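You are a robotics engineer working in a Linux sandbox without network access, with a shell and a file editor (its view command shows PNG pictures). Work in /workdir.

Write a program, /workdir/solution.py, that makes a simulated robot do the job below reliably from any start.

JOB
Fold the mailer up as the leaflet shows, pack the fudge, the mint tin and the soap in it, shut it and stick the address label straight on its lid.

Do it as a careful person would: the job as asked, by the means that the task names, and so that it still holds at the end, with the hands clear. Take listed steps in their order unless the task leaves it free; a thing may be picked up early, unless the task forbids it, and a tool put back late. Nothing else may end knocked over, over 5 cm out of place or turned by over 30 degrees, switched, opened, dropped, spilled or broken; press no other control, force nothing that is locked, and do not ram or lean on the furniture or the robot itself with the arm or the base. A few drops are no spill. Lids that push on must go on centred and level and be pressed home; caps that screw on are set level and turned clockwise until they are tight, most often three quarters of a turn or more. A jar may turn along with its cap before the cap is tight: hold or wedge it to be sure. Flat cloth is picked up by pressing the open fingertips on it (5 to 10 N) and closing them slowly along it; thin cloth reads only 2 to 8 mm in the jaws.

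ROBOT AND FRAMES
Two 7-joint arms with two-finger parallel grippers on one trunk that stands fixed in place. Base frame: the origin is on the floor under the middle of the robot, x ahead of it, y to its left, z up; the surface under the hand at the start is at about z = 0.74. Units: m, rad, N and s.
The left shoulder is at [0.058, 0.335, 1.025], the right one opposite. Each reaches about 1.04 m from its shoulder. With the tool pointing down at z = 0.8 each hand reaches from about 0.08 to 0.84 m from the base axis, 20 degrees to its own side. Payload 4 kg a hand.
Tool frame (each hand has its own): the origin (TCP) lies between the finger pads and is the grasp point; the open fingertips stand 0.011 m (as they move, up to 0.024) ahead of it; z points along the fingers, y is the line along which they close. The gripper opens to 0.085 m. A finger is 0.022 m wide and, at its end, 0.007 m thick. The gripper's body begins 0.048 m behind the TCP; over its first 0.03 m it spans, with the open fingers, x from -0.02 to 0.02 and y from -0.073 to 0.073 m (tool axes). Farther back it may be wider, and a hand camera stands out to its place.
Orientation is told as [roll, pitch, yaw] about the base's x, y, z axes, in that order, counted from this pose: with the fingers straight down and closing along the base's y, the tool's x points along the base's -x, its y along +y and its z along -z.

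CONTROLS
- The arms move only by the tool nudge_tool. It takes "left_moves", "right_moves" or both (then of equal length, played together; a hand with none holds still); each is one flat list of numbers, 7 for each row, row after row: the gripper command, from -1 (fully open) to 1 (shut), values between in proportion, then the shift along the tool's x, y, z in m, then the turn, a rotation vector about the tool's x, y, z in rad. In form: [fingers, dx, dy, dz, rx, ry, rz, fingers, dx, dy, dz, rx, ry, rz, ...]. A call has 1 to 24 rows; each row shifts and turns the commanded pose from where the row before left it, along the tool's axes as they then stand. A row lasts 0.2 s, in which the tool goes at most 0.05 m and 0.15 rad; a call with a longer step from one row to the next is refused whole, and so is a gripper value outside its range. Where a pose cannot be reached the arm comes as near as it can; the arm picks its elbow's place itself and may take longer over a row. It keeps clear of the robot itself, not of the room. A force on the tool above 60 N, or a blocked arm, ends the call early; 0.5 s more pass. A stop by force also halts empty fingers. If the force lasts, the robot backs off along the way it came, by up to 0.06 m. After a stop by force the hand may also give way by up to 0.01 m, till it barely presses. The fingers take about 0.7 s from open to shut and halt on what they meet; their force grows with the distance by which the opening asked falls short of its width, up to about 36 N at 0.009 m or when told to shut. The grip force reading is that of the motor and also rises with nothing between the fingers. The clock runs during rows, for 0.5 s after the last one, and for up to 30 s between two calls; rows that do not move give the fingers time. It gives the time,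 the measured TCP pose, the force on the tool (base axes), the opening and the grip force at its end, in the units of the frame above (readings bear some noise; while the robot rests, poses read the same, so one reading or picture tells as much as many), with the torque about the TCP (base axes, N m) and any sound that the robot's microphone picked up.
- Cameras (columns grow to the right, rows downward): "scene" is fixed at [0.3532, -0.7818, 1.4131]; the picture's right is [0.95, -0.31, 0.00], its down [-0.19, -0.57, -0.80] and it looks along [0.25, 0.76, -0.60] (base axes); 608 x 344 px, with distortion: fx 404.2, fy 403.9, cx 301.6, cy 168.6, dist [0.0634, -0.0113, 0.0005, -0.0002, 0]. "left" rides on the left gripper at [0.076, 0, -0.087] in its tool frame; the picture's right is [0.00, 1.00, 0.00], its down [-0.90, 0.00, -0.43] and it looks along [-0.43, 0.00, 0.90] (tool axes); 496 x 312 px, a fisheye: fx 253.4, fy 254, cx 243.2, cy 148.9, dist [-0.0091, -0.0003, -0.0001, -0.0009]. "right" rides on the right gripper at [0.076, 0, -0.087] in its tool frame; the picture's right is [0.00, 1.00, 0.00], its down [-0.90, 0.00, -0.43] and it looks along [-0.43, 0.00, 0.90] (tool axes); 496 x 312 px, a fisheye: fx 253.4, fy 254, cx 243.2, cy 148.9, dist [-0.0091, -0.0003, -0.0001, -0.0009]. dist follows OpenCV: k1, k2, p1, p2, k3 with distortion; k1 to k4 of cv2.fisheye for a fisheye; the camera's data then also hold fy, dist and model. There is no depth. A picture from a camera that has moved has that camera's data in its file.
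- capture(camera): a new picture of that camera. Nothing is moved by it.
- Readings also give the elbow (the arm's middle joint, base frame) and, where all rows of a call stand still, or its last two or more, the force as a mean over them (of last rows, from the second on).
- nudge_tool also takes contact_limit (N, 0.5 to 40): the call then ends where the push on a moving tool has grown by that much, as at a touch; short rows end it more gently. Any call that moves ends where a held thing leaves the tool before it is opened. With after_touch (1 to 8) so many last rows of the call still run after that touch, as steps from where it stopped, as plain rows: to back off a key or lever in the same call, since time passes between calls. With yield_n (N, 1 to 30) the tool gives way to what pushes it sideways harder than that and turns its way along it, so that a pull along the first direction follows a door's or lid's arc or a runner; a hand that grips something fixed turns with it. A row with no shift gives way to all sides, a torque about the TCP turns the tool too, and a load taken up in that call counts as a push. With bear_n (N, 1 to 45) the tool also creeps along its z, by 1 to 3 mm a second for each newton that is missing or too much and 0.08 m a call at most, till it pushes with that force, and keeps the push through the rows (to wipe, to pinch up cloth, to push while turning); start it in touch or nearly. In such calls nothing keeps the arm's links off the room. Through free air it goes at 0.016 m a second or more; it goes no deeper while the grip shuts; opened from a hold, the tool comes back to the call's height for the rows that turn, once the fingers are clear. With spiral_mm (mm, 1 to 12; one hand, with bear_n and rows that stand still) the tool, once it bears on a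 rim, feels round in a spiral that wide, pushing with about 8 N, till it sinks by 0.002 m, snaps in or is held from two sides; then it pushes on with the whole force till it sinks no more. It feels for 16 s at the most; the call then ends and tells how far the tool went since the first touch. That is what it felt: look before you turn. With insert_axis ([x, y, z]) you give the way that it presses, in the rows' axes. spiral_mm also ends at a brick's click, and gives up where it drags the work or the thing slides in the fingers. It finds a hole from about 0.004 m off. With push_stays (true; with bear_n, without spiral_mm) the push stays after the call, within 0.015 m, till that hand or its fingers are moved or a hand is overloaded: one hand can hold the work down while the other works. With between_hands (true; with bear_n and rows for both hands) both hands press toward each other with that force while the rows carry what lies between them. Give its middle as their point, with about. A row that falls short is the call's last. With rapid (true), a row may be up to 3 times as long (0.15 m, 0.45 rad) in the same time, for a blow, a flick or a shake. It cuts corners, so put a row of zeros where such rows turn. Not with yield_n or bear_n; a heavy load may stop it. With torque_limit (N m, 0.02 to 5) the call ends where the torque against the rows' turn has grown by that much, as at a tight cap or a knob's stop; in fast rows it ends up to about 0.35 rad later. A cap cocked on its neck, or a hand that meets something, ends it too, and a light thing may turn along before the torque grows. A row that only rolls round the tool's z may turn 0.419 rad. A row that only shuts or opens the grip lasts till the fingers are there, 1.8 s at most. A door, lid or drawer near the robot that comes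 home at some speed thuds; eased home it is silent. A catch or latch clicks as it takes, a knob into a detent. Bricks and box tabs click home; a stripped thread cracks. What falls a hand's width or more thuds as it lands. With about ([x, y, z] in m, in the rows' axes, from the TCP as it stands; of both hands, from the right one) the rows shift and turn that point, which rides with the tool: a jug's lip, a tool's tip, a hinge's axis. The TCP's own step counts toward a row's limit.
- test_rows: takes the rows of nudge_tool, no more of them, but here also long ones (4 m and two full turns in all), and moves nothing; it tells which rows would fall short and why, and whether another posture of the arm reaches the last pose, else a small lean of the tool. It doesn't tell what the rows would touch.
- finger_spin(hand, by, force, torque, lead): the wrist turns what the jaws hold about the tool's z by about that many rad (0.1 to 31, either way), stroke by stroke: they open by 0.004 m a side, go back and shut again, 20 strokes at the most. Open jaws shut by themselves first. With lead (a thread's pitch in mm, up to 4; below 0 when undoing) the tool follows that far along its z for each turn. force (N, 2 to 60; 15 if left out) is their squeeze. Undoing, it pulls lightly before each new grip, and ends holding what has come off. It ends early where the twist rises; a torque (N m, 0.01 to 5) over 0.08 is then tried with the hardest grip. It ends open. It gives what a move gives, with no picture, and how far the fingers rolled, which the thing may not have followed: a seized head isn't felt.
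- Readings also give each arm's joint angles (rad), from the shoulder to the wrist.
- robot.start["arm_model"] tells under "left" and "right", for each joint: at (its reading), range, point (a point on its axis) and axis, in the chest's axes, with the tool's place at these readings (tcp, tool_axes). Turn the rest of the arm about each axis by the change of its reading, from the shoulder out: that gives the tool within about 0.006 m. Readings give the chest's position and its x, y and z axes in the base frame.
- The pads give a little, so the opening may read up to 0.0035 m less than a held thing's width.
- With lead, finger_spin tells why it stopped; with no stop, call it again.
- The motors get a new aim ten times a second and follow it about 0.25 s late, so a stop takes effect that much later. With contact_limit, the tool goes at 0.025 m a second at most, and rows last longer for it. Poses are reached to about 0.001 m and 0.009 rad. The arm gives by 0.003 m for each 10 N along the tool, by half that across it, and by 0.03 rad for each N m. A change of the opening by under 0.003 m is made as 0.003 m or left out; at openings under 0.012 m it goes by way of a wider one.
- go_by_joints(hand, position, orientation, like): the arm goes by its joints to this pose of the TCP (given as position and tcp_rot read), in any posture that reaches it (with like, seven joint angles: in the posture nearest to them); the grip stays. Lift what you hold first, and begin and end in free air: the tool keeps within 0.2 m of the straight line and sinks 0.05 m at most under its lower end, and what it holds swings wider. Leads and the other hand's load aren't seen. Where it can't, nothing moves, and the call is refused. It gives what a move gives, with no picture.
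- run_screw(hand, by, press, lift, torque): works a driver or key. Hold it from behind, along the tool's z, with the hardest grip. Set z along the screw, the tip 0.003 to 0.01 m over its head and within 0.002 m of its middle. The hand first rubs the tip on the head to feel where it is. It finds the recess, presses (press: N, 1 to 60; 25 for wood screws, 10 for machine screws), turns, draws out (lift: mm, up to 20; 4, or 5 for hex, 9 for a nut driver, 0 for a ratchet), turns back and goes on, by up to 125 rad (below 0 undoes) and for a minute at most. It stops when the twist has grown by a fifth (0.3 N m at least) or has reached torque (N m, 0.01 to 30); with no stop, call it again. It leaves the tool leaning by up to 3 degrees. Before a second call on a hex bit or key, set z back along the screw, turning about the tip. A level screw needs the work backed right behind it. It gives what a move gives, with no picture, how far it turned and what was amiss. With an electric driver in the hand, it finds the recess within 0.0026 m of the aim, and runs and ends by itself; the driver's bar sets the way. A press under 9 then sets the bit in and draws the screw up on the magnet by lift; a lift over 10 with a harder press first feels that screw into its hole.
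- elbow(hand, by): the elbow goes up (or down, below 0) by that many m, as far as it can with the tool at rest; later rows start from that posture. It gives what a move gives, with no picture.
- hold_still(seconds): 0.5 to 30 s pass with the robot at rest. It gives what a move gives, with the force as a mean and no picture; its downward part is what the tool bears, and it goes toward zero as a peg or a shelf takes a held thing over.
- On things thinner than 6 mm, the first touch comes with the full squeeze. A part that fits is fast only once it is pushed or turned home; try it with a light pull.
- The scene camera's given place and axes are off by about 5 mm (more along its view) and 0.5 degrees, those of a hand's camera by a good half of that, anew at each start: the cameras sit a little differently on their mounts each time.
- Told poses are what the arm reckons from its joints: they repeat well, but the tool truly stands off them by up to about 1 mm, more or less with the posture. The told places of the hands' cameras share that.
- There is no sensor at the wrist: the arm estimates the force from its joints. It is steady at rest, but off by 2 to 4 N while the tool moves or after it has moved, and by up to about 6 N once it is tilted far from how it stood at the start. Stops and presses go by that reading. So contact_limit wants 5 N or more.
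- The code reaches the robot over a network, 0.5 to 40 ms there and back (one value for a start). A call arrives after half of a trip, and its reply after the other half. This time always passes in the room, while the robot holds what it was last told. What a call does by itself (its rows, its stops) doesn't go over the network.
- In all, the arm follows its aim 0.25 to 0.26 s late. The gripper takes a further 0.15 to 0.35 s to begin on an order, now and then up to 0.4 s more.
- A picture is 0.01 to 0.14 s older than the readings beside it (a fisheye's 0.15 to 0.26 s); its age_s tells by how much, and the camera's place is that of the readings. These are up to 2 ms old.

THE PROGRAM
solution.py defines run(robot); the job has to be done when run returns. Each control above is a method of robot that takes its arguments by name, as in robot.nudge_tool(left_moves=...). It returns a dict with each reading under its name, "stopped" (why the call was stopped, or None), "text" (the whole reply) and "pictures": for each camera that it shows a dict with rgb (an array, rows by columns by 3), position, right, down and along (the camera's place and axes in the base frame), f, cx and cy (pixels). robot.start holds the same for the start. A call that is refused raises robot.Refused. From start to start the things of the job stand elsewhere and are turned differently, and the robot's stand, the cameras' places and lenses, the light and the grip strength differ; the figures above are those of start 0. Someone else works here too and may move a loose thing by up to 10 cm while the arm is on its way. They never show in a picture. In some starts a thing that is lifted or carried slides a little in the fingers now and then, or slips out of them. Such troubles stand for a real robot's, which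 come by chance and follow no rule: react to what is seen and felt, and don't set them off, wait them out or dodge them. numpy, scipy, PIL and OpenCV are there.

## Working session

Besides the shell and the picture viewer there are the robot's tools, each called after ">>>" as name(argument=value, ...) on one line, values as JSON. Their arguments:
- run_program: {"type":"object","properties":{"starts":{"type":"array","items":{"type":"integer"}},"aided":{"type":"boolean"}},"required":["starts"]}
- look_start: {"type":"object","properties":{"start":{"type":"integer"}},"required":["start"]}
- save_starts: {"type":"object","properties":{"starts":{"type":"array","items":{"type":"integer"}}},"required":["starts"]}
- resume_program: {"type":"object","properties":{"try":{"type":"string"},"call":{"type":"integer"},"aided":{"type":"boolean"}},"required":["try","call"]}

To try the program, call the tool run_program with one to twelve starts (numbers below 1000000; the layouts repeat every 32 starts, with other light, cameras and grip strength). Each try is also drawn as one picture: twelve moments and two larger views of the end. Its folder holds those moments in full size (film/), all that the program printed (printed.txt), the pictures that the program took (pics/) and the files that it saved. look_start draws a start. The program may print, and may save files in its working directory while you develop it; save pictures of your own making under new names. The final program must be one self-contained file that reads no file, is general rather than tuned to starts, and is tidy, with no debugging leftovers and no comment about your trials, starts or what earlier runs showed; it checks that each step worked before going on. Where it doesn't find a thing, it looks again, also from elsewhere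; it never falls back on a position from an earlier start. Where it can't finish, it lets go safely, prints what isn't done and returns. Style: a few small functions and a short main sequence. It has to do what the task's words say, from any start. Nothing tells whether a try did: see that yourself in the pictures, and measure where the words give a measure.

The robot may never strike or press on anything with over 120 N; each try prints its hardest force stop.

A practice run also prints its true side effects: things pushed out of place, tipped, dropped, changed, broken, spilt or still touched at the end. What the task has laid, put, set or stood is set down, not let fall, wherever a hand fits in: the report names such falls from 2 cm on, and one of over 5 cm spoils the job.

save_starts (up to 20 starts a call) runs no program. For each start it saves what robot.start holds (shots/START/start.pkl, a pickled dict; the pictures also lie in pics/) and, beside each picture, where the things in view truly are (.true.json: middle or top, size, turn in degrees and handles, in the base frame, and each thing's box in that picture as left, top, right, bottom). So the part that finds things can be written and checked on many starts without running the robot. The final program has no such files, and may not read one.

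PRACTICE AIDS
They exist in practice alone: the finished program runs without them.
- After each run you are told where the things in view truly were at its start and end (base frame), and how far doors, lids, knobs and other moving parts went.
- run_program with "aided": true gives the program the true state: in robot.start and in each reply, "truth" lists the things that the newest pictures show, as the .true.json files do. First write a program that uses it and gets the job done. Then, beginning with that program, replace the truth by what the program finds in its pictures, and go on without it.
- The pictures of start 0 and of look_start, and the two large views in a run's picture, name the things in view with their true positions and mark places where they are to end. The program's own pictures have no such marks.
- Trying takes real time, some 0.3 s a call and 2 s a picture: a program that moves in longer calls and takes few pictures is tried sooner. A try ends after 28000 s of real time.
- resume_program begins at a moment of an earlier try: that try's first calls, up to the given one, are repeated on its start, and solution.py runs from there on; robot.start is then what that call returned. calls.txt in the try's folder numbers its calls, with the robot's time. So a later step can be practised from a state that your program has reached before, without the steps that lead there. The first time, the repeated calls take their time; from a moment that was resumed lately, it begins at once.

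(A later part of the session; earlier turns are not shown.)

```bash
cd /workdir && cat src/1_geo* src/3_arms* && cat xl.py x1.py mk2
```

```text
"""Fold a mailer, pack three goods in it, shut it and label it.

Poses are 4 x 4 matrices, lengths are in m and angles in degrees. The mailer's frame lies on the
table under the middle of its base: X to its right, Y to its back, z up. A hand and the side of the
mailer that it works on are both told by a sign: LEFT or RIGHT.
"""
import contextlib
import functools
import re

import cv2
import numpy as np
from numpy.linalg import inv, norm
from scipy.ndimage import map_coordinates
from scipy.spatial.transform import Rotation

LEFT, RIGHT, FRONT, BACK = -1, 1, -1, 1
HANDS = {LEFT: 'left', RIGHT: 'right'}
TABLE = 0.74
CARD = 0.0025
GOODS = {'mint tin': (0.080, 0.048), 'soap': (0.074, 0.046), 'fudge': (0.110, 0.054)}
GOODS_HEIGHT = 0.016
ROUNDING = 0.0017  # by how much their rounded edges make the goods look smaller
LABEL, FEEDER_HEIGHT = (0.076, 0.100), 0.0758


class Failed(Exception):
    """A step of the job could not be done."""


class Slipped(Failed):
    """What a hand carried has left its fingers."""


# ---------------------------------------------------------------- geometry

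def sin(a):
    return np.sin(np.radians(a))


def cos(a):
    return np.cos(np.radians(a))


def frame(rotation=np.eye(3), place=(0, 0, 0)):
    pose = np.eye(4)
    pose[:3, :3], pose[:3, 3] = rotation, place
    return pose


def shift(x=0, y=0, z=0):
    return frame(place=(x, y, z))


def turn(axis, a):
    return frame(cv2.Rodrigues(np.radians(a) * np.eye(3)['xyz'.index(axis)])[0])


def fold(a):
    return turn('y', -a)


def point(pose, x=0, y=0, z=0):
    return (pose @ [x, y, z, 1])[:3]


def on_table(x, y, yaw=-90, **_):
    """A frame on the table. At -90 degrees its Y points away from the robot."""
    return shift(x, y, TABLE) @ turn('z', yaw)


def twist(a, b):
    return Rotation.from_matrix(a[:3, :3].T @ b[:3, :3]).as_rotvec()


def blend(a, b, t):
    return frame(a[:3, :3] @ cv2.Rodrigues(t * twist(a, b))[0], point(a) + t * (point(b) - point(a)))


def wrap(a, low=-180, period=360):
    return (a - low) % period + low


# ---------------------------------------------------------------- the things' shapes

def wall_hinge(end):
    return shift(0, end * 0.059, CARD / 2) @ turn('z', end * 90)


def side_hinge(side):
    return shift(side * 0.0983, 0, CARD / 2) @ turn('z', 90 - side * 90)


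def ear_hinge(side, end, wall):
    return wall_hinge(end) @ fold(wall) @ shift(0, -side * end * 0.095) @ turn('z', -side * end * 90)


def plates(name, state):
    """A thing as plates (frame, outline in mm, thickness); state holds the mailer's crease angles."""
    def strip(length, half, start=0):
        return (start, -half), (length, -half), (length, half), (start, half)

    def crease(*key):
        return fold(state.get(key, 0))

    if name != 'mailer':
        size = LABEL if name == 'label' else np.subtract(GOODS[name], ROUNDING)
        z, thick = (FEEDER_HEIGHT, 0) if name == 'label' else (GOODS_HEIGHT / 2, GOODS_HEIGHT)
        return [(shift(z=z + state.get('z', 0)), strip(500 * size[0], 500 * size[1], -500 * size[0]), thick)]
    ear = (0, 2), (49, 2.5), (53, 6), (53, 50.5), (29, 64.5), (0, 66)
    wing = (0, 2.5), (9, 4.5), (22, 10.5), (35, 20.5), (46, 33), (59, 52), (59, 87), (0, 108)
    flap = (0, -81.5), (42, -81.5), (56, -75.5), (62, -61.5), (62, 61.5), (56, 75.5), (42, 81.5), (0, 81.5)
    lid = wall_hinge(BACK) @ crease('wall', BACK) @ shift(0.069) @ crease('lid')
    parts = [(shift(z=CARD / 2), strip(98.3, 59, -98.3)), (lid, strip(114.7, 87)),
             (lid @ shift(0.1147) @ crease('flap'), flap)]
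    for s in (-1, 1):
        outer = side_hinge(s) @ crease('outer', s)
        top = outer @ shift(0.069) @ crease('top', s)
        parts += [(wall_hinge(s) @ crease('wall', s), strip(68.5 + s / 2, 95)), (outer, strip(69, 59)),
                  (top, strip(6.9, 55.5)), (top @ shift(0.0069) @ crease('inner', s), strip(65.3, 53)),
                  (lid @ shift(0, -s * 0.087) @ turn('z', -s * 90) @ crease('wing', s), [(x, s * y) for x, y in wing])]
        parts += [(ear_hinge(s, end, state.get(('wall', end), 0)) @ crease('ear', s, end),
                   [(x, s * end * y) for x, y in ear]) for end in (FRONT, BACK)]
    return [(pose, outline, CARD) for pose, outline in parts]


@functools.lru_cache(None)
def rim(outline, thick):
    """Points along a plate's edge, on both faces."""
    corners = np.array(outline) / 1000
    edge = np.vstack([np.linspace(a, b, int(norm(b - a) / 0.004) + 1, endpoint=False)
                      for a, b in zip(corners, np.roll(corners, -1, 0))])
    return np.array([(x, y, z, 1) for z in (-thick / 2, thick / 2) for x, y in edge])


def rims(name, state):
    """The edge points of all of a thing's plates in the base frame, and where each plate's points end."""
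    place = on_table(state['x'], state['y'], state['yaw'])
    each = [rim(tuple(outline), thick) @ (place @ pose)[:3].T for pose, outline, thick in plates(name, state)]
    return np.vstack(each), np.cumsum([len(points) for points in each])[:-1]


# ---------------------------------------------------------------- moving

OPEN, SHUT = 0.085, 0.0
DOWN = turn('y', 180)
SHOULDER = np.array([0.058, 0.335, 1.025])
POSTURE = [-0.3, 0.4, -0.7, 1.3, 0.3, 1.6, 2.6]


def tip_ahead(opening):
    """How far the fingertips stand ahead of the TCP."""
    return np.sqrt(0.0575 ** 2 - (opening / 2 - 0.0057) ** 2) - 0.033


def tip(x=0, y=0, z=0, spin=0, lean_x=0, lean_y=0, opening=SHUT):
    """The tool's pose with the fingertips at x, y, z and the wrist leaning toward X and Y.

    With no spin the fingers close along X and the camera is on the -Y side."""
    return (shift(x, y, z) @ turn('x', -lean_y) @ turn('y', lean_x) @ turn('z', spin + 90) @ DOWN
            @ shift(z=-tip_ahead(opening)))


def back(pose, by):
    return pose @ shift(z=-by)


def up(pose, by):
    return shift(z=by) @ pose


def spun(pose, by):
    return frame((turn('z', by) @ pose)[:3, :3], point(pose))


def spin_of(hand, pose):
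    """The pose's spin, within the range of this hand's wrist."""
    return -hand * wrap(-hand * np.degrees(np.arctan2(-pose[1, 0] - pose[0, 1], pose[1, 1] - pose[0, 0])), -70)


def path(hand, start, goal, step):
    """Poses from start to goal, at most step m apart, that spin the wrist the way round that it can go."""
    by = spin_of(hand, goal) - spin_of(hand, start)
    if abs(by) > 100:
        halfway = spun(blend(start, spun(goal, -by), 0.5), by / 2)
        return path(hand, start, halfway, step) + path(hand, halfway, goal, step)
    length, angle = norm(point(goal) - point(start)), norm(twist(start, goal))
    count = int(np.ceil(max(1, length / step, angle / min(0.145, 8 * step))))
    return [blend(start, goal, (i + 1) / count) for i in range(count)]


def stretch(hand, pose):
    """How far the wrist is from the shoulder at this pose."""
    return norm(point(pose, z=-0.3095) - SHOULDER * [1, -hand, 1])


def leaning(hand, pose):
    """The pose with the wrist leaning toward the shoulder, about the fingertips, as far as the reach needs."""
    pivot = point(pose, z=0.022)
    out = (pivot - SHOULDER * [1, -hand, 1]) * [1, 1, 0]
    tilt = np.cross(out, [0, 0, 1]) / norm(out) * max(stretch(hand, pose) - 0.69, 0) / 0.32
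    return frame(cv2.Rodrigues(tilt)[0], pivot) @ shift(*-pivot) @ pose


def overview(hand, x=0.3):
    return on_table(0.43, 0.03) @ tip(hand * x, 0, 0.46, lean_y=-5)


class Bot:
    """The robot, with what it was last told and what it knows of the mailer."""

    def __init__(self, robot):
        self.robot, self.reading, self.heard = robot, robot.start, ''
        self.aim = {hand: self.pose(hand) for hand in HANDS}
        self.opening = dict.fromkeys(HANDS, OPEN)
        self.mounts, self.mailer = {}, {}
        self.taken = {}  # for a hand that carries something, the pose at which it took it
        self.edge = self.end = self.feeder = None  # x of the table's near edge, y of its left end and of the feeder's
        self.flat_place = self.far_place = self.place = self.packing_place = None  # where the mailer is worked on

    @property
    def box(self):
        return on_table(self.mailer['x'], self.mailer['y'], self.mailer['yaw'])

    def note(self, reading):
        self.reading = reading
        self.heard += ' '.join(re.findall(r'heard:.*', reading['text']))

    def read(self, hand, what):
        return self.reading[f'{HANDS[hand]}_{what}']

    def pose(self, hand):
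        rotation = Rotation.from_euler('xyz', self.read(hand, 'tcp_rot')).as_matrix()
        return frame(rotation, self.read(hand, 'position')) @ DOWN

    def rows(self, hand, way, step):
        """Cut a way of poses and openings into (opening, pose) rows."""
        rows = [(self.opening[hand], self.aim[hand])]
        for goal in way:
            opening, last = rows[-1]
            rows += [(goal, last)] if np.isscalar(goal) else [(opening, pose) for pose in path(hand, last, goal, step)]
        return rows[1:]

    def play(self, rows):
        """Send as many rows as a call takes. Returns how many are done."""
        count, moves = min(24, max(map(len, rows.values()))), {}
        for hand, own in rows.items():
            moves[HANDS[hand] + '_moves'] = numbers = []
            for i in range(count):
                self.opening[hand], goal = own[i] if i < len(own) else (self.opening[hand], self.aim[hand])
                row = np.round([*point(inv(self.aim[hand]) @ goal), *twist(self.aim[hand], goal)], 4)
                numbers += [float(1 - 2 * self.opening[hand] / OPEN), *row.tolist()]
                self.aim[hand] = self.aim[hand] @ frame(cv2.Rodrigues(row[3:])[0], row[:3])
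        self.note(self.robot.nudge_tool(**moves))
        text, stopped = self.reading['text'], self.reading['stopped']
        for hand in HANDS:
            if stopped or f'{HANDS[hand]} hand out of reach' in text:
                self.aim[hand] = self.pose(hand)
        if any(float(by) > 0.015 for by in re.findall(r'short by ([\d.]+) m', text)):
            raise Failed('a pose is out of reach')
        if stopped and 'left the tool' not in stopped:
            raise Failed(stopped)
        if stopped and self.taken:
            self.taken = {}
            raise Slipped(stopped)
        return int((re.findall(r'stopped in row (\d+)', text) or [count])[0]) - 1 if stopped else count

    def move(self, ways, step=0.04):
        """Move the hands together, each along its way of poses and openings, by step m in a row."""
        todo = {hand: self.rows(hand, way, step) for hand, way in ways.items()}
        while todo:
            done = self.play(todo)
            todo = {hand: [(rows[done][0], pose) for pose in path(hand, self.aim[hand], rows[done][1], 1.05 * step)]
                    + rows[done + 1:] for hand, rows in todo.items() if rows[done:]}

    def go(self, hand, *way, step=0.04):
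        self.move({hand: way}, step)

    def wait(self, seconds):
        self.note(self.robot.hold_still(seconds=seconds))

    def views(self, *hands):
        """Pictures from hands that rest in free air, where their aims can be put right, too."""
        self.wait(0.5)
        self.aim.update({hand: blend(self.aim[hand], self.pose(hand), 0.4) for hand in hands or HANDS})
        return [View(hand, self.robot.capture(camera=HANDS[hand])['pictures'][HANDS[hand]], self.mounts)
                for hand in hands or HANDS]

    def home(self, hand):
        """Go high over the table, with the elbow out and the wrist's whole turn ahead."""
        if np.abs(np.subtract(self.read(hand, 'joint angles'), POSTURE))[[0, 2, 6]].max() < 1.4:
            return self.go(hand, overview(hand))
        angles = Rotation.from_matrix((overview(hand) @ DOWN)[:3, :3]).as_euler('xyz')
        self.reading = self.robot.go_by_joints(hand=HANDS[hand], position=point(overview(hand)).tolist(),
                                               orientation=angles.tolist(), like=POSTURE)
        self.wait(0.5)
        self.aim[hand] = self.pose(hand)

    def perch(self, hand):
        """Where a hand waits beside the mailer, with its camera on it."""
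        return on_table(self.mailer['x'], self.mailer['y']) @ tip(hand * 0.25, -0.02, 0.25, 0, hand * 28)

    def park(self, *hands):
        self.move({hand: [self.perch(hand)] for hand in hands or HANDS})

    def look(self, *creases, hands=tuple(HANDS)):
        """Measure where the mailer is, and the angles of these creases."""
        for height in (0, 0.08):
            self.move({hand: [up(self.perch(hand), height)] for hand in hands})
            views = self.views(*hands)
            state = track(views, 'mailer', self.mailer, creases)
            if state['agreement'] < 0.92:
                again = [track(views, 'mailer', s, creases) for s in (state, find(views, 'mailer', self.mailer)) if s]
                state = best([state, *again], 0.7)
            if state:
                self.mailer = state
                return views
        raise Failed('the mailer is not seen')



def show(bot, w):
    log(w, *[f"{HANDS[h][0]} {np.round(point(inv(bot.box @ LABEL_PLACE) @ bot.pose(h), z=tip_ahead(bot.read(h, 'opening'))) * 1000, 1)} w{bot.read(h, 'opening') * 1000:.0f} F{bot.read(h, 'ft_force')}" for h in HANDS if point(bot.pose(h))[2] < 0.9], [(t['centre'], t['yaw'], t['tilt'], t['foot_top_z']) for t in bot.reading.get('truth', []) if t['name'] == 'address label'], [(t['centre'], t['now']) for t in bot.reading.get('truth', []) if t['name'] == 'mailer lid'])
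def tug(bot, y=0.0, push=0.002, by=0.012):
    log('tug', y, push)
    bot.go(LEFT, up(bot.aim[LEFT], 0.06))
    hold(bot, LEFT, bot.box @ tip(-0.07, 0, LID_TOP, 180, -25, 0, 0), SHUT, 0.015)
    p = bot.box @ LABEL_PLACE @ tip(0.02, y, 0, 0, 15)
    bot.go(RIGHT, SHUT, up(p, 0.05), up(p, 0.005)); show(bot, ' before')
    bot.go(RIGHT, up(p, -push), step=0.003); show(bot, ' on')
    bot.go(RIGHT, shift(y=by) @ up(p, -push), step=0.005); show(bot, ' tugged')
    bot.go(RIGHT, up(bot.aim[RIGHT], 0.05), bot.perch(RIGHT))
    bot.go(LEFT, up(bot.aim[LEFT], 0.06)); show(bot, ' after')
def tip_over(bot, angle=90):
    box = bot.box
    def at(h, a, x): return box @ shift(0, 0.06, 0.003 * (a > 0)) @ turn('x', -a) @ shift(0, -0.06) @ shift(h * x, 0, 0.04) @ turn('x', 45) @ tip(0, 0, 0, 90 if h == LEFT else -90, h * 62, opening=0.05)
    bot.go(LEFT, up(bot.aim[LEFT], 0.03)); bot.park()
    bot.move({h: [0.05, up(at(h, 0, 0.13), 0.08), at(h, 0, 0.115)] for h in HANDS})
    bot.move({h: [at(h, 0, 0.095)] for h in HANDS}, step=0.005); show(bot, 'squeezed')
    bot.move({h: [at(h, a, 0.095) for a in range(5, angle + 1, 5)] for h in HANDS}); show(bot, 'tipped')
    bot.move({h: [at(h, angle, 0.14), up(at(h, angle, 0.2), 0.1)] for h in HANDS}); show(bot, 'let go')
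    bot.wait(10); show(bot, 'later'); bot.views()
def tip_slow(bot, angles=range(10, 81, 10), pics=True):
    box = bot.box
    def at(h, a, x): return box @ shift(0, 0.06, 0.001 * (a > 0)) @ turn('x', -a) @ shift(0, -0.06) @ shift(h * x, 0, 0.04) @ turn('x', 45) @ tip(0, 0, 0, 90 if h == LEFT else -90, h * 62, opening=0.05)
    bot.go(LEFT, up(bot.aim[LEFT], 0.03)); bot.park()
    bot.move({h: [0.05, up(at(h, 0, 0.13), 0.08), at(h, 0, 0.115)] for h in HANDS})
    bot.move({h: [at(h, 0, 0.095)] for h in HANDS}, step=0.005)
    for a in angles:
        bot.move({h: [at(h, b, 0.095) for b in (a - 5, a)] for h in HANDS})
        if pics: bot.note(bot.robot.capture(camera='scene'))
        log(a, [(t['name'], t['centre'], t.get('tilt'), t.get('foot_top_z')) for t in bot.reading.get('truth', []) if t['name'] in ('address label', 'mailer', 'mailer lid')])
    bot.move({h: [at(h, b, 0.095) for b in range(a, -1, -5)] for h in HANDS})
    bot.move({h: [at(h, 0, 0.14), up(at(h, 0, 0.2), 0.1)] for h in HANDS}); show(bot, 'let go'); bot.views()
def STEPS():
    def tip_test(bot): tip_slow(bot, [20, 35, 50, 65, 80], False)
    return [label_mailer, tip_test]
#!/usr/bin/env python3
"""mk2 [final] [resume=TRY:CALL] [extra.py ...]"""
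import sys,glob
s=''.join(open(f).read() for f in sorted(glob.glob('/workdir/src/[0-9]_*.py')))
if 'final' in sys.argv: s=''.join(l for l in s.splitlines(True) if not l.rstrip().endswith('# DEV')).rstrip()+'\n'
else:
    R=[]
    for a in sys.argv[1:]:
        if a.startswith('resume='): t,c=a[7:].split(':'); R.append(open(f'/workdir/runs/{t}/state{c}.pkl','rb').read())
        else: s+=open(a).read()
    s+=f'\nRESUME = {R!r}\n'+open('/workdir/hook.py').read()
open('/workdir/solution.py','w').write(s); compile(s,'solution.py','exec'); print(s.count('\n'),'lines')
```

```bash
cd /workdir && cat src/4_lay* src/5_fold*
```

```text
# ---------------------------------------------------------------- laying the work out

MIDDLE, RADIUS = shift(y=0.05), 0.275  # of the circle round the flat blank
GRIPS = {name: tip(z=0.0055, lean_y=12 if name == 'fudge' else -18, opening=GOODS[name][1]) for name in GOODS}


def locate(bot, name, hand):
    """Look for a thing from above, then from other places."""
    for y in (0.3, 0.42, 0.16):
        bot.go(hand, overview(hand, y))
        found = find(bot.views(hand), name)
        if found:
            return found
    raise Failed(f'the {name} is not seen')


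def calibrate(bot):
    """See the flat blank from several sides, to learn its place and how the cameras sit on the hands."""
    mounts = {(kind, hand, i): spread for kind, spread in (('offset', 0.003), ('tilt', 0.4))
              for hand in HANDS for i in range(3)}
    for _ in range(3):
        bot.move({hand: [OPEN, overview(hand)] for hand in HANDS})
        views = bot.views()
        bot.mailer = find(views, 'mailer') or locate(bot, 'mailer', LEFT)
        middle = on_table(*point(bot.box @ MIDDLE)[:2])
        tour = {h: [middle @ tip(h * 0.2, -0.06, 0.2, 0, h * 20), middle @ tip(h * 0.2, 0, 0.24, -h * 90, h * 35),
                    middle @ tip(h * 0.14, 0, 0.22, -h * 180, h * 10, -20)] for h in HANDS}
        for stop in range(3):
            bot.move({hand: [tour[hand][stop]] for hand in HANDS})
            views += bot.views()
        bot.move({hand: [tour[hand][1], overview(hand)] for hand in HANDS})
        state = fit(views, 'mailer', bot.mailer, {**PLACE, **mounts})
        log('   calibrate', state['agreement'], np.array([state[k] * (1000 if k[0] == 'offset' else 1) for k in mounts]))  # DEV
        if state['agreement'] > 0.85:
            bot.mounts.update({key: state.pop(key) for key in mounts})
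            bot.mailer = state
            return views
    raise Failed('the blank could not be measured')


def plan(bot, views):
    """Choose where the mailer is worked on: clear of the table's edge, the leaflet and the feeder."""
    label = find(views[1:2], 'label') or locate(bot, 'label', RIGHT)
    label['yaw'] = wrap(label['yaw'], -180, 180)
    bot.feeder = max(point(on_table(**label), x, y)[1] for x in (-0.06, 0.06) for y in (-0.026, 0.092))
    y = max(0.03, bot.feeder + 0.375)
    top = table_top(views)
    bot.edge, bot.end = np.percentile(GRID[top, 0], 0.5), np.percentile(GRID[top, 1], 99.5)
    behind = (GRID[..., 0] > bot.edge + 0.3) & (abs(GRID[..., 1] - y) < 0.2) & ~top & ~from_above(views, 'mailer')
    leaflet = GRID[largest(cv2.morphologyEx(np.uint8(behind), cv2.MORPH_OPEN, np.ones((4, 4))))]
    room = np.min(leaflet[:, 0] - np.sqrt(RADIUS ** 2 - (leaflet[:, 1] - y) ** 2), initial=1) - 0.055
    flat = min(np.clip(bot.edge + 0.07, 0.49, 0.555), room)
    bot.flat_place, bot.far_place, bot.place = (
        on_table(x, y, -91.5 + 50 * y) for x in (flat, max(0.57, bot.edge + 0.115), max(0.515, bot.edge + 0.05)))
    bot.packing_place = on_table(max(0.53, bot.edge + 0.06), 0.02)
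    log('   plan', np.array([bot.edge, bot.end, room, bot.feeder, y]) * 1000)  # DEV


def leeway(bot, spots):
    """How far spots on the table lie from where the blank and the left hand will pass."""
    beside = spots[:, 1] - point(bot.packing_place)[1] - 0.19
    if ('top', RIGHT) in bot.mailer:
        return beside
    way = np.linspace(point(bot.box @ MIDDLE), point(bot.flat_place @ MIDDLE), 10)[:, None, :2]
    return np.min([norm(spots - way, axis=2).min(0) - RADIUS, norm(spots - point(bot.place, -0.28)[:2], axis=1) - 0.06,
                   beside], 0)


def bearing(state):
    """The direction from the left shoulder to a thing."""
    return np.degrees(np.arctan2(state['y'] - SHOULDER[1], state['x'] - SHOULDER[0]))


def grip(name, state):
    """The left hand's pose for the grip with which one of the goods is packed. None if it is out of reach."""
    least = np.clip(bearing(state) - 10, -5, 25)
    for spin in sorted(wrap(state['yaw'] + half, least) for half in (0, 180)):
        pose = on_table(state['x'], state['y'], spin - 90) @ GRIPS[name]
        if spin < least + 255 and 0.27 < stretch(LEFT, pose) < 0.715:
            return pose
    return None


def far_grip(name, state):
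    """The pose for a grip that reaches farther. None if it would lean so that one finger passes over the good."""
    place = on_table(state['x'], state['y'], wrap(state['yaw'], 20, 180) - 90)
    pose = leaning(LEFT, place @ tip(z=0.0065, opening=GOODS[name][1]))
    return pose if abs(pose[2, 1]) < sin(7) else None


def rake(bot, name, state):
    """Draw one of the goods a little toward the shoulder, with the fingertips behind it."""
    outward = on_table(state['x'], state['y'], bearing(state) - 90)
    behind = np.max((rims(name, state)[0] - point(outward)) @ outward[:3, 1]) + 0.025
    above, start, end = (leaning(LEFT, outward @ tip(0, y, z, 180, opening=0.03))
                         for y, z in ((behind, 0.07), (behind, 0.01), (-0.015, 0.008)))
    bot.go(LEFT, 0.03, above, above, start)
    bot.go(LEFT, end, step=0.015)
    bot.go(LEFT, above)


def squeeze(bot, name):
    """Shut the fingers on a good. They feel their way to the fudge's carton, which a full squeeze would crush."""
    width = GOODS[name][1]
    for short in np.arange(0.0007 if name == 'fudge' else 0.002, 0.0032, 0.00015):
        bot.go(LEFT, width + 0.004, width - short)
        log('   squeeze', name, short * 1000, bot.read(LEFT, 'grip_force'))  # DEV
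        if bot.read(LEFT, 'grip_force') > 1.25:
            return True
    return False


def pick(bot, name, choose):
    """Take one of the goods with the left hand and lift it just over the others. Returns where it lay, or None."""
    state = locate(bot, name, LEFT)
    for height in (0.12, 0.035, 0.025):
        pose = choose(name, state) if state else None
        if pose is None:
            return None
        bot.go(LEFT, GOODS[name][1] + 0.018, up(pose, height))
        if height > 0.03:
            state = best([track(bot.views(LEFT), name, state)], 0.45)
    bot.go(LEFT, pose, step=0.01)
    if not squeeze(bot, name):
        bot.go(LEFT, GOODS[name][1] + 0.018, up(pose, 0.1))
        return None
    bot.taken = {LEFT: pose}
    bot.go(LEFT, up(pose, 0.019), step=0.01)
    return state


def set_down(bot, pose, opening):
    bot.go(LEFT, pose, step=0.008)
    bot.taken = {}
    bot.go(LEFT, opening)


def gap(spots, name, state):
    """How far spots on the table lie from one of the goods."""
    own = (spots - [state['x'], state['y']]) @ on_table(**state)[:2, :2]
    return np.max(abs(own) - np.divide(GOODS[name], 2), 1)


def free_spot(bot, name, state, others):
    """The nearest spot for one of the goods that is within reach, on the table and clear of all else."""
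    def slack(spots):
        return np.min([leeway(bot, spots), spots[:, 0] - bot.edge, bot.end - spots[:, 1]]
                      + [gap(spots, *other) - 0.025 for other in others.items()], 0)

    here, spots = np.array([state['x'], state['y']]), GRID[::3, ::3].reshape(-1, 2)
    spots = spots[abs(norm(spots - SHOULDER[:2], axis=1) - 0.51) < 0.155]
    room = np.min([slack(spots + p - here) for p in rims(name, state)[0][:, :2]], 0)
    if room.max() < 0.005:
        raise Failed(f'there is no room for the {name}')
    return min(spots[room >= min(room.max(), 0.025)],
               key=lambda p: (grip(name, dict(state, x=p[0], y=p[1])) is None, norm(p - here)))


def put_aside(bot, name, others):
    with contextlib.suppress(Slipped):
        state = pick(bot, name, far_grip)
        if not state:
            return
        x, y = free_spot(bot, name, state, others)
        there = shift(x - state['x'], y - state['y']) @ bot.taken[LEFT]
        bot.go(LEFT, up(there, 0.019), step=0.025)
        set_down(bot, there, GOODS[name][1] + 0.018)
    bot.go(LEFT, up(bot.aim[LEFT], 0.1))


def make_room(bot, names, wanted=None):
    """See to it that these goods lie out of the way, and that the wanted one lies within reach."""
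    for _ in range(16):
        bot.go(LEFT, overview(LEFT))
        views = bot.views(LEFT)
        goods = {name: find(views, name) or locate(bot, name, LEFT) for name in names}
        log('   goods', goods)  # DEV
        amiss = [name for name, state in goods.items()
                 if leeway(bot, rims(name, state)[0][:, :2]).min() < 0 or name == wanted and grip(name, state) is None]
        if not amiss:
            return
        name = max(amiss, key=lambda name: goods[name]['y'])
        state = goods.pop(name)
        if far_grip(name, state) is None:
            rake(bot, name, state)
        else:
            put_aside(bot, name, goods)
    raise Failed('the goods are in the way')


def slide(bot, goal, *creases):
    """Slide and turn the mailer to a place, under a fingertip of each hand. The right one keeps off the feeder."""
    for _ in range(14):
        now, to = bot.box @ MIDDLE, goal @ MIDDLE
        angle = np.degrees(twist(now, to)[2])
        if norm(point(bot.box) - point(goal)) < 0.012 and abs(angle) < 3:
            return
        angle = 0 if norm(point(now) - point(to)) > 0.04 and abs(angle) > 10 else np.clip(1.6 * angle, -70, 70)
        to = frame((now @ turn('z', angle))[:3, :3], point(to))
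        across = on_table(*point(bot.box, 0, 0.005)[:2], -90 - angle / 2)
        out = {LEFT: -0.12, RIGHT: np.clip(point(across)[1] - bot.feeder - 0.105, 0.04, 0.12)}
        tips = {h: on_table(*point(across, out[h])[:2]) @ tip(0, 0, 2 * CARD, 0, h * 15, -12) for h in HANDS}
        bot.move({hand: [SHUT, back(tips[hand], 0.12), back(tips[hand], 0.01)] for hand in HANDS})
        bot.move({hand: [up(tips[hand], -0.003)] for hand in HANDS}, step=0.005)
        count = int(2 + abs(angle) / 8)
        bot.move({hand: [shift(*point(blend(now, to, t) @ inv(now) @ across, out[hand]) - point(across, out[hand]))
                         @ bot.aim[hand] for t in np.linspace(0, 1.08, count)[1:]] for hand in HANDS}, step=0.025)
        bot.move({hand: [back(bot.aim[hand], 0.12)] for hand in HANDS})
        bot.look(*creases)
    raise Failed('the mailer does not slide into place')


def lay_out(bot):
    for hand in HANDS:
        bot.home(hand)
    plan(bot, calibrate(bot))
    make_room(bot, GOODS)
    mark('room')  # DEV
    bot.look()
    slide(bot, bot.flat_place)

# ---------------------------------------------------------------- folding the tray

SET = 8  # seconds for which a crease is held bent past its angle, since card springs back
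PRESS = 47  # N with which tabs are pressed home
WALLS = ('wall', FRONT), ('wall', BACK)
EARS = [('ear', side, end) for side in HANDS for end in (FRONT, BACK)]


def hold(bot, hand, pose, opening, push=0.012):
    """Press on the card that the fingertips touch at this pose."""
    bot.go(hand, opening, up(pose, 0.1), up(pose, 0.012))
    bot.go(hand, up(pose, -push), step=0.006)


def let_go(bot, hand):
    """Open, if shut on card, and draw the hand back along its fingers."""
    if 0.001 < bot.read(hand, 'opening') < 0.025:
        bot.go(hand, 0.04)
    bot.go(hand, back(bot.aim[hand], 0.1))


def lift_edge(bot, hand, hinge, along, length, spin):
    """Feel for the table beside a flat panel, then bend the panel up by rubbing the fingertip up its edge."""
    def at(a, r):
        return hinge @ tip(r * cos(a) + 0.0075, along, r * sin(a) - 0.0022, spin)

    start = at(0, length + 0.008)
    bot.go(hand, SHUT, up(start, 0.1), up(start, 0.01))
    bot.go(hand, up(start, -0.003), step=0.004)
    log('   felt', (point(bot.pose(hand)) - point(start))[2] * 1000)  # DEV
    hinge = up(hinge, (point(bot.pose(hand)) - point(start))[2] - 0.001)
    arc = np.degrees(np.r_[0, 0, np.arange(0.01, length * 1.5, 0.015)] / length)
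    bot.go(hand, at(0, length + 0.008), at(0, length),
           *[at(a, length - np.interp(a, [20, 70], [0.007, 0.004])) for a in (*arc, 90)])
    bot.go(hand, at(75, length), at(60, length + 0.02))


def push_over(bot, hand, at, radius, way_in, angle):
    """Get a fingertip under a lifted panel and push it over. at(d, z) is d outside the hinge and z high."""
    def arc(start, stop):
        return [at(radius * cos(a), radius * sin(a) + 0.002) for a in np.linspace(start, stop, 6)]

    bot.go(hand, up(at(*way_in[0]), 0.06), at(*way_in[0]))
    bot.go(hand, *[at(*p) for p in way_in[1:]], at(0, radius + 0.002), step=0.015)
    bot.go(hand, *arc(100, angle))
    bot.wait(SET)
    bot.go(hand, *arc(angle - 12, 80), at(0.02, 0.11))


def lift_ear(bot, end):
    """Bend a wall's left ear up a little, as a handle."""
    box, ear = bot.box, ('ear', LEFT, end)
    way = [box @ tip(-0.22, 0, 0.2, 90), box @ tip(-0.17, end * 0.088, 0.12, 180)]
    bot.go(LEFT, SHUT, *way)
    hold(bot, RIGHT, box @ tip(0, end * 0.088, 0.0055, 0, 25), SHUT)
    lift_edge(bot, LEFT, box @ ear_hinge(LEFT, end, 0), -end * 0.029, 0.053, 0)
    bot.go(LEFT, *way[::-1])
    let_go(bot, RIGHT)
    bot.mailer[ear] = 40
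    bot.look(ear)
    return bot.mailer[ear] > 25


def raise_wall(bot, end):
    """Pinch the lifted ear and swing its wall up and over."""
    def at(a):
        plate = ear_hinge(LEFT, end, a) @ fold(np.interp(a, [0, 80, 100, 147], [45, 0, -3, -18]))
        pinch = shift(0.016, -end * 0.038) @ turn('z', -end * 22) @ fold(90) @ turn('z', -end * 90)
        return back(box @ plate @ pinch, tip_ahead(SHUT))

    box, ear, now = bot.box, ('ear', LEFT, end), bot.mailer.get(('wall', end), 0)
    clear = box @ tip(-0.24, 0, 0.2, 90, -20)
    bot.go(LEFT, 0.025, clear, back(at(now), 0.06))
    bot.go(LEFT, at(now), step=0.015)
    bot.go(LEFT, SHUT)
    bot.go(LEFT, *map(at, np.linspace(now, 146, 19)[1:]))
    bot.wait(SET)
    bot.go(LEFT, *map(at, np.linspace(134, 82, 9)))
    bot.go(LEFT, 0.04)
    bot.go(LEFT, back(at(82), 0.06), clear)
    bot.mailer.update({('wall', end): 80, ear: 5})
    bot.look(('wall', end), ear)
    return bot.mailer['wall', end] > 73


def fold_ears(bot, side):
    """Sweep the two ears of one side inward, while the other hand holds the base."""
    def at(end, a, r=0.042):
        x, y, _ = point(ear_hinge(side, end, 85) @ fold(a), r, 0, -0.009)
        heading = turn('z', -side * end * np.interp(a, [0, 150], [-15, 25]))
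        spin = -side * np.interp(a, [0, 60], [20, 0]) * (end == BACK)
        z = np.interp(a, [0, 90], [0.012, 0.02])
        return box @ shift(x, y, z) @ heading @ tip(0, 0, 0, spin, side * (47 + 5 * end))

    box, ears = bot.box, [('ear', side, FRONT), ('ear', side, BACK)]
    hold(bot, -side, box @ tip(0.04 if side == LEFT else -0.025, -0.005, 0.005, 0, 0, -12, 0.04), 0.04)
    for ear in ears:
        if bot.mailer.get(ear, 0) < 70:
            start = at(ear[2], -45, 0.05)
            bot.go(side, SHUT, up(back(start, 0.08), 0.04))
            bot.go(side, start, start, *[at(ear[2], a) for a in range(-20, 161, 10)])
            bot.wait(SET)
            bot.go(side, *[at(ear[2], a) for a in range(130, 69, -20)], back(at(ear[2], 70), 0.12))
            bot.mailer[ear] = 90
    bot.park(side)
    bot.go(-side, up(bot.aim[-side], 0.12))
    bot.look(*WALLS, *ears)
    return all(bot.mailer[ear] > 70 for ear in ears)


def pull_upright(bot, end):
    """Pull a wall that leans out upright by its left ear."""
    def at(a):
        return (bot.box @ wall_hinge(end) @ fold(a - 90) @ inv(wall_hinge(end))
                @ tip(-0.095, end * 0.022, 0.04, 0, 0, -15 if end == BACK else 10))

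    now = bot.mailer['wall', end]
    bot.go(LEFT, 0.04, back(at(now), 0.08), back(at(now), 0.05), back(at(now), 0.05), at(now))
    bot.go(LEFT, SHUT)
    bot.go(LEFT, *map(at, np.linspace(now, 94, 6)))
    bot.wait(1)
    bot.go(LEFT, 0.04)
    bot.go(LEFT, back(at(94), 0.08))
    bot.mailer['wall', end] = 82
    bot.look(*WALLS, *EARS)
    return bot.mailer['wall', end] > 73


def clamp(bot, side):
    """Hold the mailer by what stands on one side: its finished wall, or its two ears."""
    def at(z, y=0.008):
        return bot.box @ tip(side * 0.095, y, z, 0, 0, -25)

    bot.go(side, 0.04, at(0.13, -0.02), at(0.09, -0.01), at(0.09, -0.01), at(0.022))
    bot.go(side, SHUT)
    bot.go(side, at(0.018), step=0.005)


def bend_inner(bot, side):
    """Crease a side's inner wall so that it stands up."""
    box, inner = bot.box, ('inner', side)
    if bot.mailer.get(inner, 0) < 25:
        lift_edge(bot, side, box @ side_hinge(side) @ shift(0.0759), 0, 0.0653, 90 * side - 90)
    push_over(bot, side, lambda d, z: box @ tip(side * (0.1817 + d), 0, z, 0, side * 15), 0.04,
              [(0.075, 0.015), (0.06, 0.015), (0.045, 0.022), (0.025, 0.036)], 170)
    bot.mailer[inner] = 90
    bot.look(*WALLS, inner, hands=[side])
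    return bot.mailer[inner] > 65


def lift_outer(bot, side):
    """Lift a side's outer wall by the inner one, far enough for a finger to get under it."""
    def at(outer, inner, r=0.042):
        x, _, z = point(side_hinge(side) @ fold(outer) @ shift(0.0759) @ fold(inner), r)
        return bot.box @ tip(x, -0.01, z, 0, -side * (outer + inner - 90))

    bot.go(side, 0.05, at(0, 90, 0.092), at(0, 90, 0.092), at(0, 90))
    bot.go(side, SHUT)
    bot.go(side, *[at(a, 90 - 0.58 * a) for a in range(4, 49, 4)])
    bot.go(side, 0.045)
    bot.go(side, bot.box @ tip(side * 0.125, -0.01, 0.14))
    bot.mailer['outer', side] = 25
    bot.look(*WALLS, ('outer', side), ('inner', side), hands=[side])
    return bot.mailer['outer', side] > 10


def roll_in(bot, side):
    """Raise the outer wall with one finger, roll the inner wall in with the other and press its tabs home."""
    def outside(x, z, opening, lean=0):
        y = np.interp(z, [0.02, 0.05], [0.012, 0]) * (lean == 0)
        return (box @ tip(side * (0.0995 + x), y, z, 0, side * lean, lean / 3 - 20, opening)
                @ shift(y=side * opening / 2))

    def under(a, opening):
        return outside(0.064 * cos(a), 0.06 * sin(a), opening, 60)

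    def inside(x, z, opening=0.019):
        return box @ tip(side * x, 0.012, z, 0, -side * 4, -24, opening) @ shift(y=-side * opening / 2)

    box = bot.box
    bot.go(side, OPEN, *[outside(x, z, OPEN, 60) for x, z in ((0.14, 0.11), (0.125, 0.013), (0.11, 0.013))])
    bot.go(side, under(13, OPEN), step=0.02)
    bot.go(side, *[under(a, OPEN) for a in range(20, 61, 10)])
    bot.go(side, 0.036, *[under(60, opening) for opening in (OPEN, 0.06, 0.036)])
    bot.go(side, *[under(a, 0.036) for a in (70, 80, 90)])
    bot.go(side, *[outside(0, 0.05 + lean / 6000, 0.036, lean) for lean in range(55, -1, -5)])
    bot.go(side, outside(0, 0.04, 0.036), outside(0, 0.022, 0.036), step=0.008)
    bot.go(side, SHUT, *[outside(0, 0.022, opening) for opening in np.linspace(0.036, 0.009, 5)])
    bot.wait(4)
    bot.go(side, 0.019, inside(0.092, 0.02))
    bot.go(side, inside(0.1, 0.02))
    bot.go(side, inside(0.1, 0.003), 0.013, step=0.004)
    for z in np.arange(0, -0.025, -0.003):
        if norm(bot.read(side, 'ft_force')) < PRESS:
            bot.go(side, inside(0.1, z))
    bot.wait(3)
    bot.go(side, inside(0.091, 0.02))
    bot.go(side, 0.04)
    bot.go(side, inside(0.075, 0.12, 0.04))
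    bot.mailer.update({(crease, side): 90 for crease in ('outer', 'top', 'inner')})
    bot.look(('wall', BACK), ('outer', side), hands=[side])
    return 'click' in bot.heard and bot.mailer['outer', side] > 60


def until(step, bot, *args, tries=3):
    """Repeat a step until its own check finds it done."""
    if not any(step(bot, *args) for _ in range(tries)):
        raise Failed(f"{step.__name__.replace('_', ' ')} did not work")
    mark(step.__name__ + str(args))  # DEV


def fold_side(bot, side):
    clamp(bot, -side)
    bot.look(*WALLS, hands=[side])
    bot.heard = ''
    for step in (bend_inner, lift_outer, roll_in):
        until(step, bot, side)
    if side == LEFT:  # pressing the other ears down draws the front and back walls in against the finished side
        bot.go(RIGHT, up(bot.aim[RIGHT], -0.018), bot.aim[RIGHT], step=0.003)
    else:
        bot.go(LEFT, up(bot.packing_place @ inv(bot.box) @ bot.aim[LEFT], 0.003), step=0.012)
        bot.mailer.update(x=point(bot.packing_place)[0], y=point(bot.packing_place)[1], yaw=-90)
    let_go(bot, -side)
    bot.look(*WALLS, ('outer', side))


def fold_tray(bot):
    for end, next_place in ((BACK, bot.far_place), (FRONT, bot.place)):
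        until(lift_ear, bot, end)
        until(raise_wall, bot, end)
        slide(bot, next_place, *WALLS)
    for side in HANDS:
        until(fold_ears, bot, side)
    for end in (BACK, FRONT):
        until(pull_upright, bot, end)
    for side in HANDS:
        fold_side(bot, side)
        mark('side')  # DEV
```

```bash
cd /workdir && cat hook.py; ls runs/106_start313; cat runs/106_start313/printed.txt | cut -c1-250 | head -60; grep -n "left the tool" runs/106_start313/*.txt | cut -c1-400
```

```text
# ======================================================== DEV
import sys, time, pickle, traceback
np.set_printoptions(precision=1, suppress=True, linewidth=200)
LOG = open('log.txt', 'w'); MOV = open('moves.txt', 'w'); SHOTS = []; TR = {}; SEEN = {}; CALLS = [0]
def short(v):
    if isinstance(v, dict): return '{' + ' '.join(f'{k}:{short(x)}' for k, x in v.items()) + '}'
    return f'{v:.4g}' if isinstance(v, float) else str(v)
def log(*a):
    for f in (LOG, MOV): print(*map(short, a), file=f, flush=True)
KEY = {'front wall': ('wall', -1), 'back wall': ('wall', 1), 'lid': ('lid',), 'tuck flap': ('flap',)}
for _s, _n in HANDS.items():
    KEY.update({f'{_n} front ear': ('ear', _s, -1), f'{_n} back ear': ('ear', _s, 1), f'{_n} outer wall': ('outer', _s), f'{_n} wall top': ('top', _s), f'{_n} inner wall': ('inner', _s), f'{_n} lid wing': ('wing', _s)})
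def nm(k): return {('wall', -1): 'F', ('wall', 1): 'B', ('lid',): 'Lid', ('flap',): 'T'}.get(k) or 'L R'[k[1] + 1] + ('f b'[k[2] + 1] if len(k) > 2 else '') + k[0][0]
class Spy:
    def __init__(s, robot): s.r = robot; s.start = robot.start; s.Refused = robot.Refused; s.told = {}; s.t = 0
    def __getattr__(s, name):
        def call(**k):
            r = getattr(s.r, name)(**k); CALLS[0] += 1; s.t = r.get('time_s', s.t)
            T = {t['name']: t for t in r.get('truth', [])}; TR.update(T)
            if name != 'capture': SEEN.clear()
            SEEN.update(T)
            f = sys._getframe(1); w = []
            while f and len(w) < 2:
                if f.f_code.co_name not in ('play', 'move', 'go', 'wait', 'views', '<lambda>', 'look2'): w.append(f'{f.f_code.co_name}:{f.f_lineno}')
                f = f.f_back
            if name == 'capture':
                SHOTS.append(dict(r['pictures'][k['camera']], truth=r.get('truth'), cam=k['camera'], t=s.t, call=CALLS[0], where=w[0])); return r
            o = f"{CALLS[0]} {'<'.join(w)} t{s.t:.0f}"
            for h, n in HANDS.items():
                if n + '_moves' in k or k.get('hand') == n:
                    o += f" {n[0]}:e" + ','.join(f'{v:.0f}' for v in (r[n + '_position'] - point(BOT.aim[h])) * 1000) + ' F' + ','.join(f'{v:.0f}' for v in r[n + '_ft_force']) + f" w{r[n + '_opening'] * 1000:.0f} g{r[n + '_grip_force']:.0f}"
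                    o += ' J' + ','.join(f'{v:.1f}' for v in r[n + '_joint angles'])
            if 'mailer' in T:
                m = T['mailer']; v = (*m['centre'][:2], m['yaw'], m['tilt'])
                if v != s.told.get('m'): o += f' | {v}'; s.told['m'] = v
            for n, t in T.items():
                if 'now' in t and abs(t['now'] - s.told.get(n, 0)) > (0.05 if 'roll_in' in w[0] else 0.9): o += f" {nm(KEY[n[7:]])}={t['now']:.{int('roll_in' in w[0])}f}"; s.told[n] = t['now']
            print(o, file=MOV, flush=True)
            for l in r['text'].split('\n'):
                if not l.startswith(('time_s', 'left_', 'right_', 'chest', 'left joints allow', 'right joints allow')): log(f'   >> {CALLS[0]}', w[0], l[:200])
            return r
        return call
_look = Bot.look
def look2(s, *creases, **k):
    try: return _look(s, *creases, **k)
    finally:
        m = s.mailer; o = f"  look {CALLS[0]} t{s.robot.t:.0f} ({m['x'] * 1000:.0f},{m['y'] * 1000:.0f},{wrap(m['yaw']):.1f}) q{m['agreement']:.2f}"
        if 'mailer' in SEEN: t = SEEN['mailer']; o += f" err {(m['x'] - t['centre'][0]) * 1000:.1f},{(m['y'] - t['centre'][1]) * 1000:.1f},{wrap(m['yaw'] - t['yaw']):.1f}"
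        true = {KEY[n[7:]]: t['now'] for n, t in SEEN.items() if 'now' in t}
        log(o, *[f"{nm(c)}={m.get(c, 0):.0f}" + (f'/{true[c]:.0f}' if c in true else '') for c in creases])
        for p in SHOTS[-len(k.get('hands', HANDS)):]: p.update(state=dict(m), creases=creases)
Bot.look = look2
_init = Bot.__init__
def init2(s, robot):
    global BOT
    BOT = s; _init(s, Spy(robot))
    if RESUME: s.__dict__.update(min(map(pickle.loads, RESUME), key=lambda d: sum(norm(d['aim'][h] - s.aim[h]) * 0.05 + norm(point(d['aim'][h] - s.aim[h])) for h in HANDS))); CALLS[0] = s.calls
Bot.__init__ = init2
def mark(name):
    BOT.calls = CALLS[0]; log(f'== {name} call {CALLS[0]} t{BOT.robot.t:.0f}')
    pickle.dump({k: v for k, v in BOT.__dict__.items() if k not in ('robot', 'reading')}, open(f'state{CALLS[0]}.pkl', 'wb'))
_run = run
def run(robot):
    t0 = time.time()
    try: _run(robot)
    except Exception: log('EXC', *[f'{f.name}:{f.lineno}' for f in traceback.extract_tb(sys.exc_info()[2])], repr(sys.exc_info()[1]))
    finally: mark('end'); pickle.dump((SHOTS, BOT.mounts), open('shots2.pkl', 'wb')); log('real', time.time() - t0)
calls.txt
film
film.png
log.txt
moves.txt
pics
printed.txt
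shots2.pkl
solution.py
state576.pkl
state593.pkl
state599.pkl
runs/106_start313/log.txt:6:   >> 552 rub_label:1183 stopped in row 3 (left hand): the held thing left the tool; the commanded pose is now the measured one
runs/106_start313/log.txt:11:   >> 557 rub_label:1183 stopped in row 1 (left hand): the held thing left the tool; the commanded pose is now the measured one
runs/106_start313/log.txt:14:   >> 560 rub_label:1183 stopped in row 4 (left hand): the held thing left the tool; the commanded pose is now the measured one
runs/106_start313/log.txt:26:   >> 571 rub_label:1187 stopped in row 3 (left hand): the held thing left the tool; the commanded pose is now the measured one
runs/106_start313/log.txt:34:   >> 586 tip_slow:1279 stopped in row 3 (right hand): the held thing left the tool; the commanded pose is now the measured one
runs/106_start313/log.txt:36:   >> 589 tip_slow:1283 stopped in row 3 (left hand): the held thing left the tool; the commanded pose is now the measured one
runs/106_start313/moves.txt:35:   >> 552 rub_label:1183 stopped in row 3 (left hand): the held thing left the tool; the commanded pose is now the measured one
runs/106_start313/moves.txt:45:   >> 557 rub_label:1183 stopped in row 1 (left hand): the held thing left the tool; the commanded pose is now the measured one
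runs/106_start313/moves.txt:51:   >> 560 rub_label:1183 stopped in row 4 (left hand): the held thing left the tool; the commanded pose is now the measured one
runs/106_start313/moves.txt:74:   >> 571 rub_label:1187 stopped in row 3 (left hand): the held thing left the tool; the commanded pose is now the measured one
runs/106_start313/moves.txt:96:   >> 586 tip_slow:1279 stopped in row 3 (right hand): the held thing left the tool; the commanded pose is now the measured one
runs/106_start313/moves.txt:101:   >> 589 tip_slow:1283 stopped in row 3 (left hand): the held thing left the tool; the commanded pose is now the measured one
```

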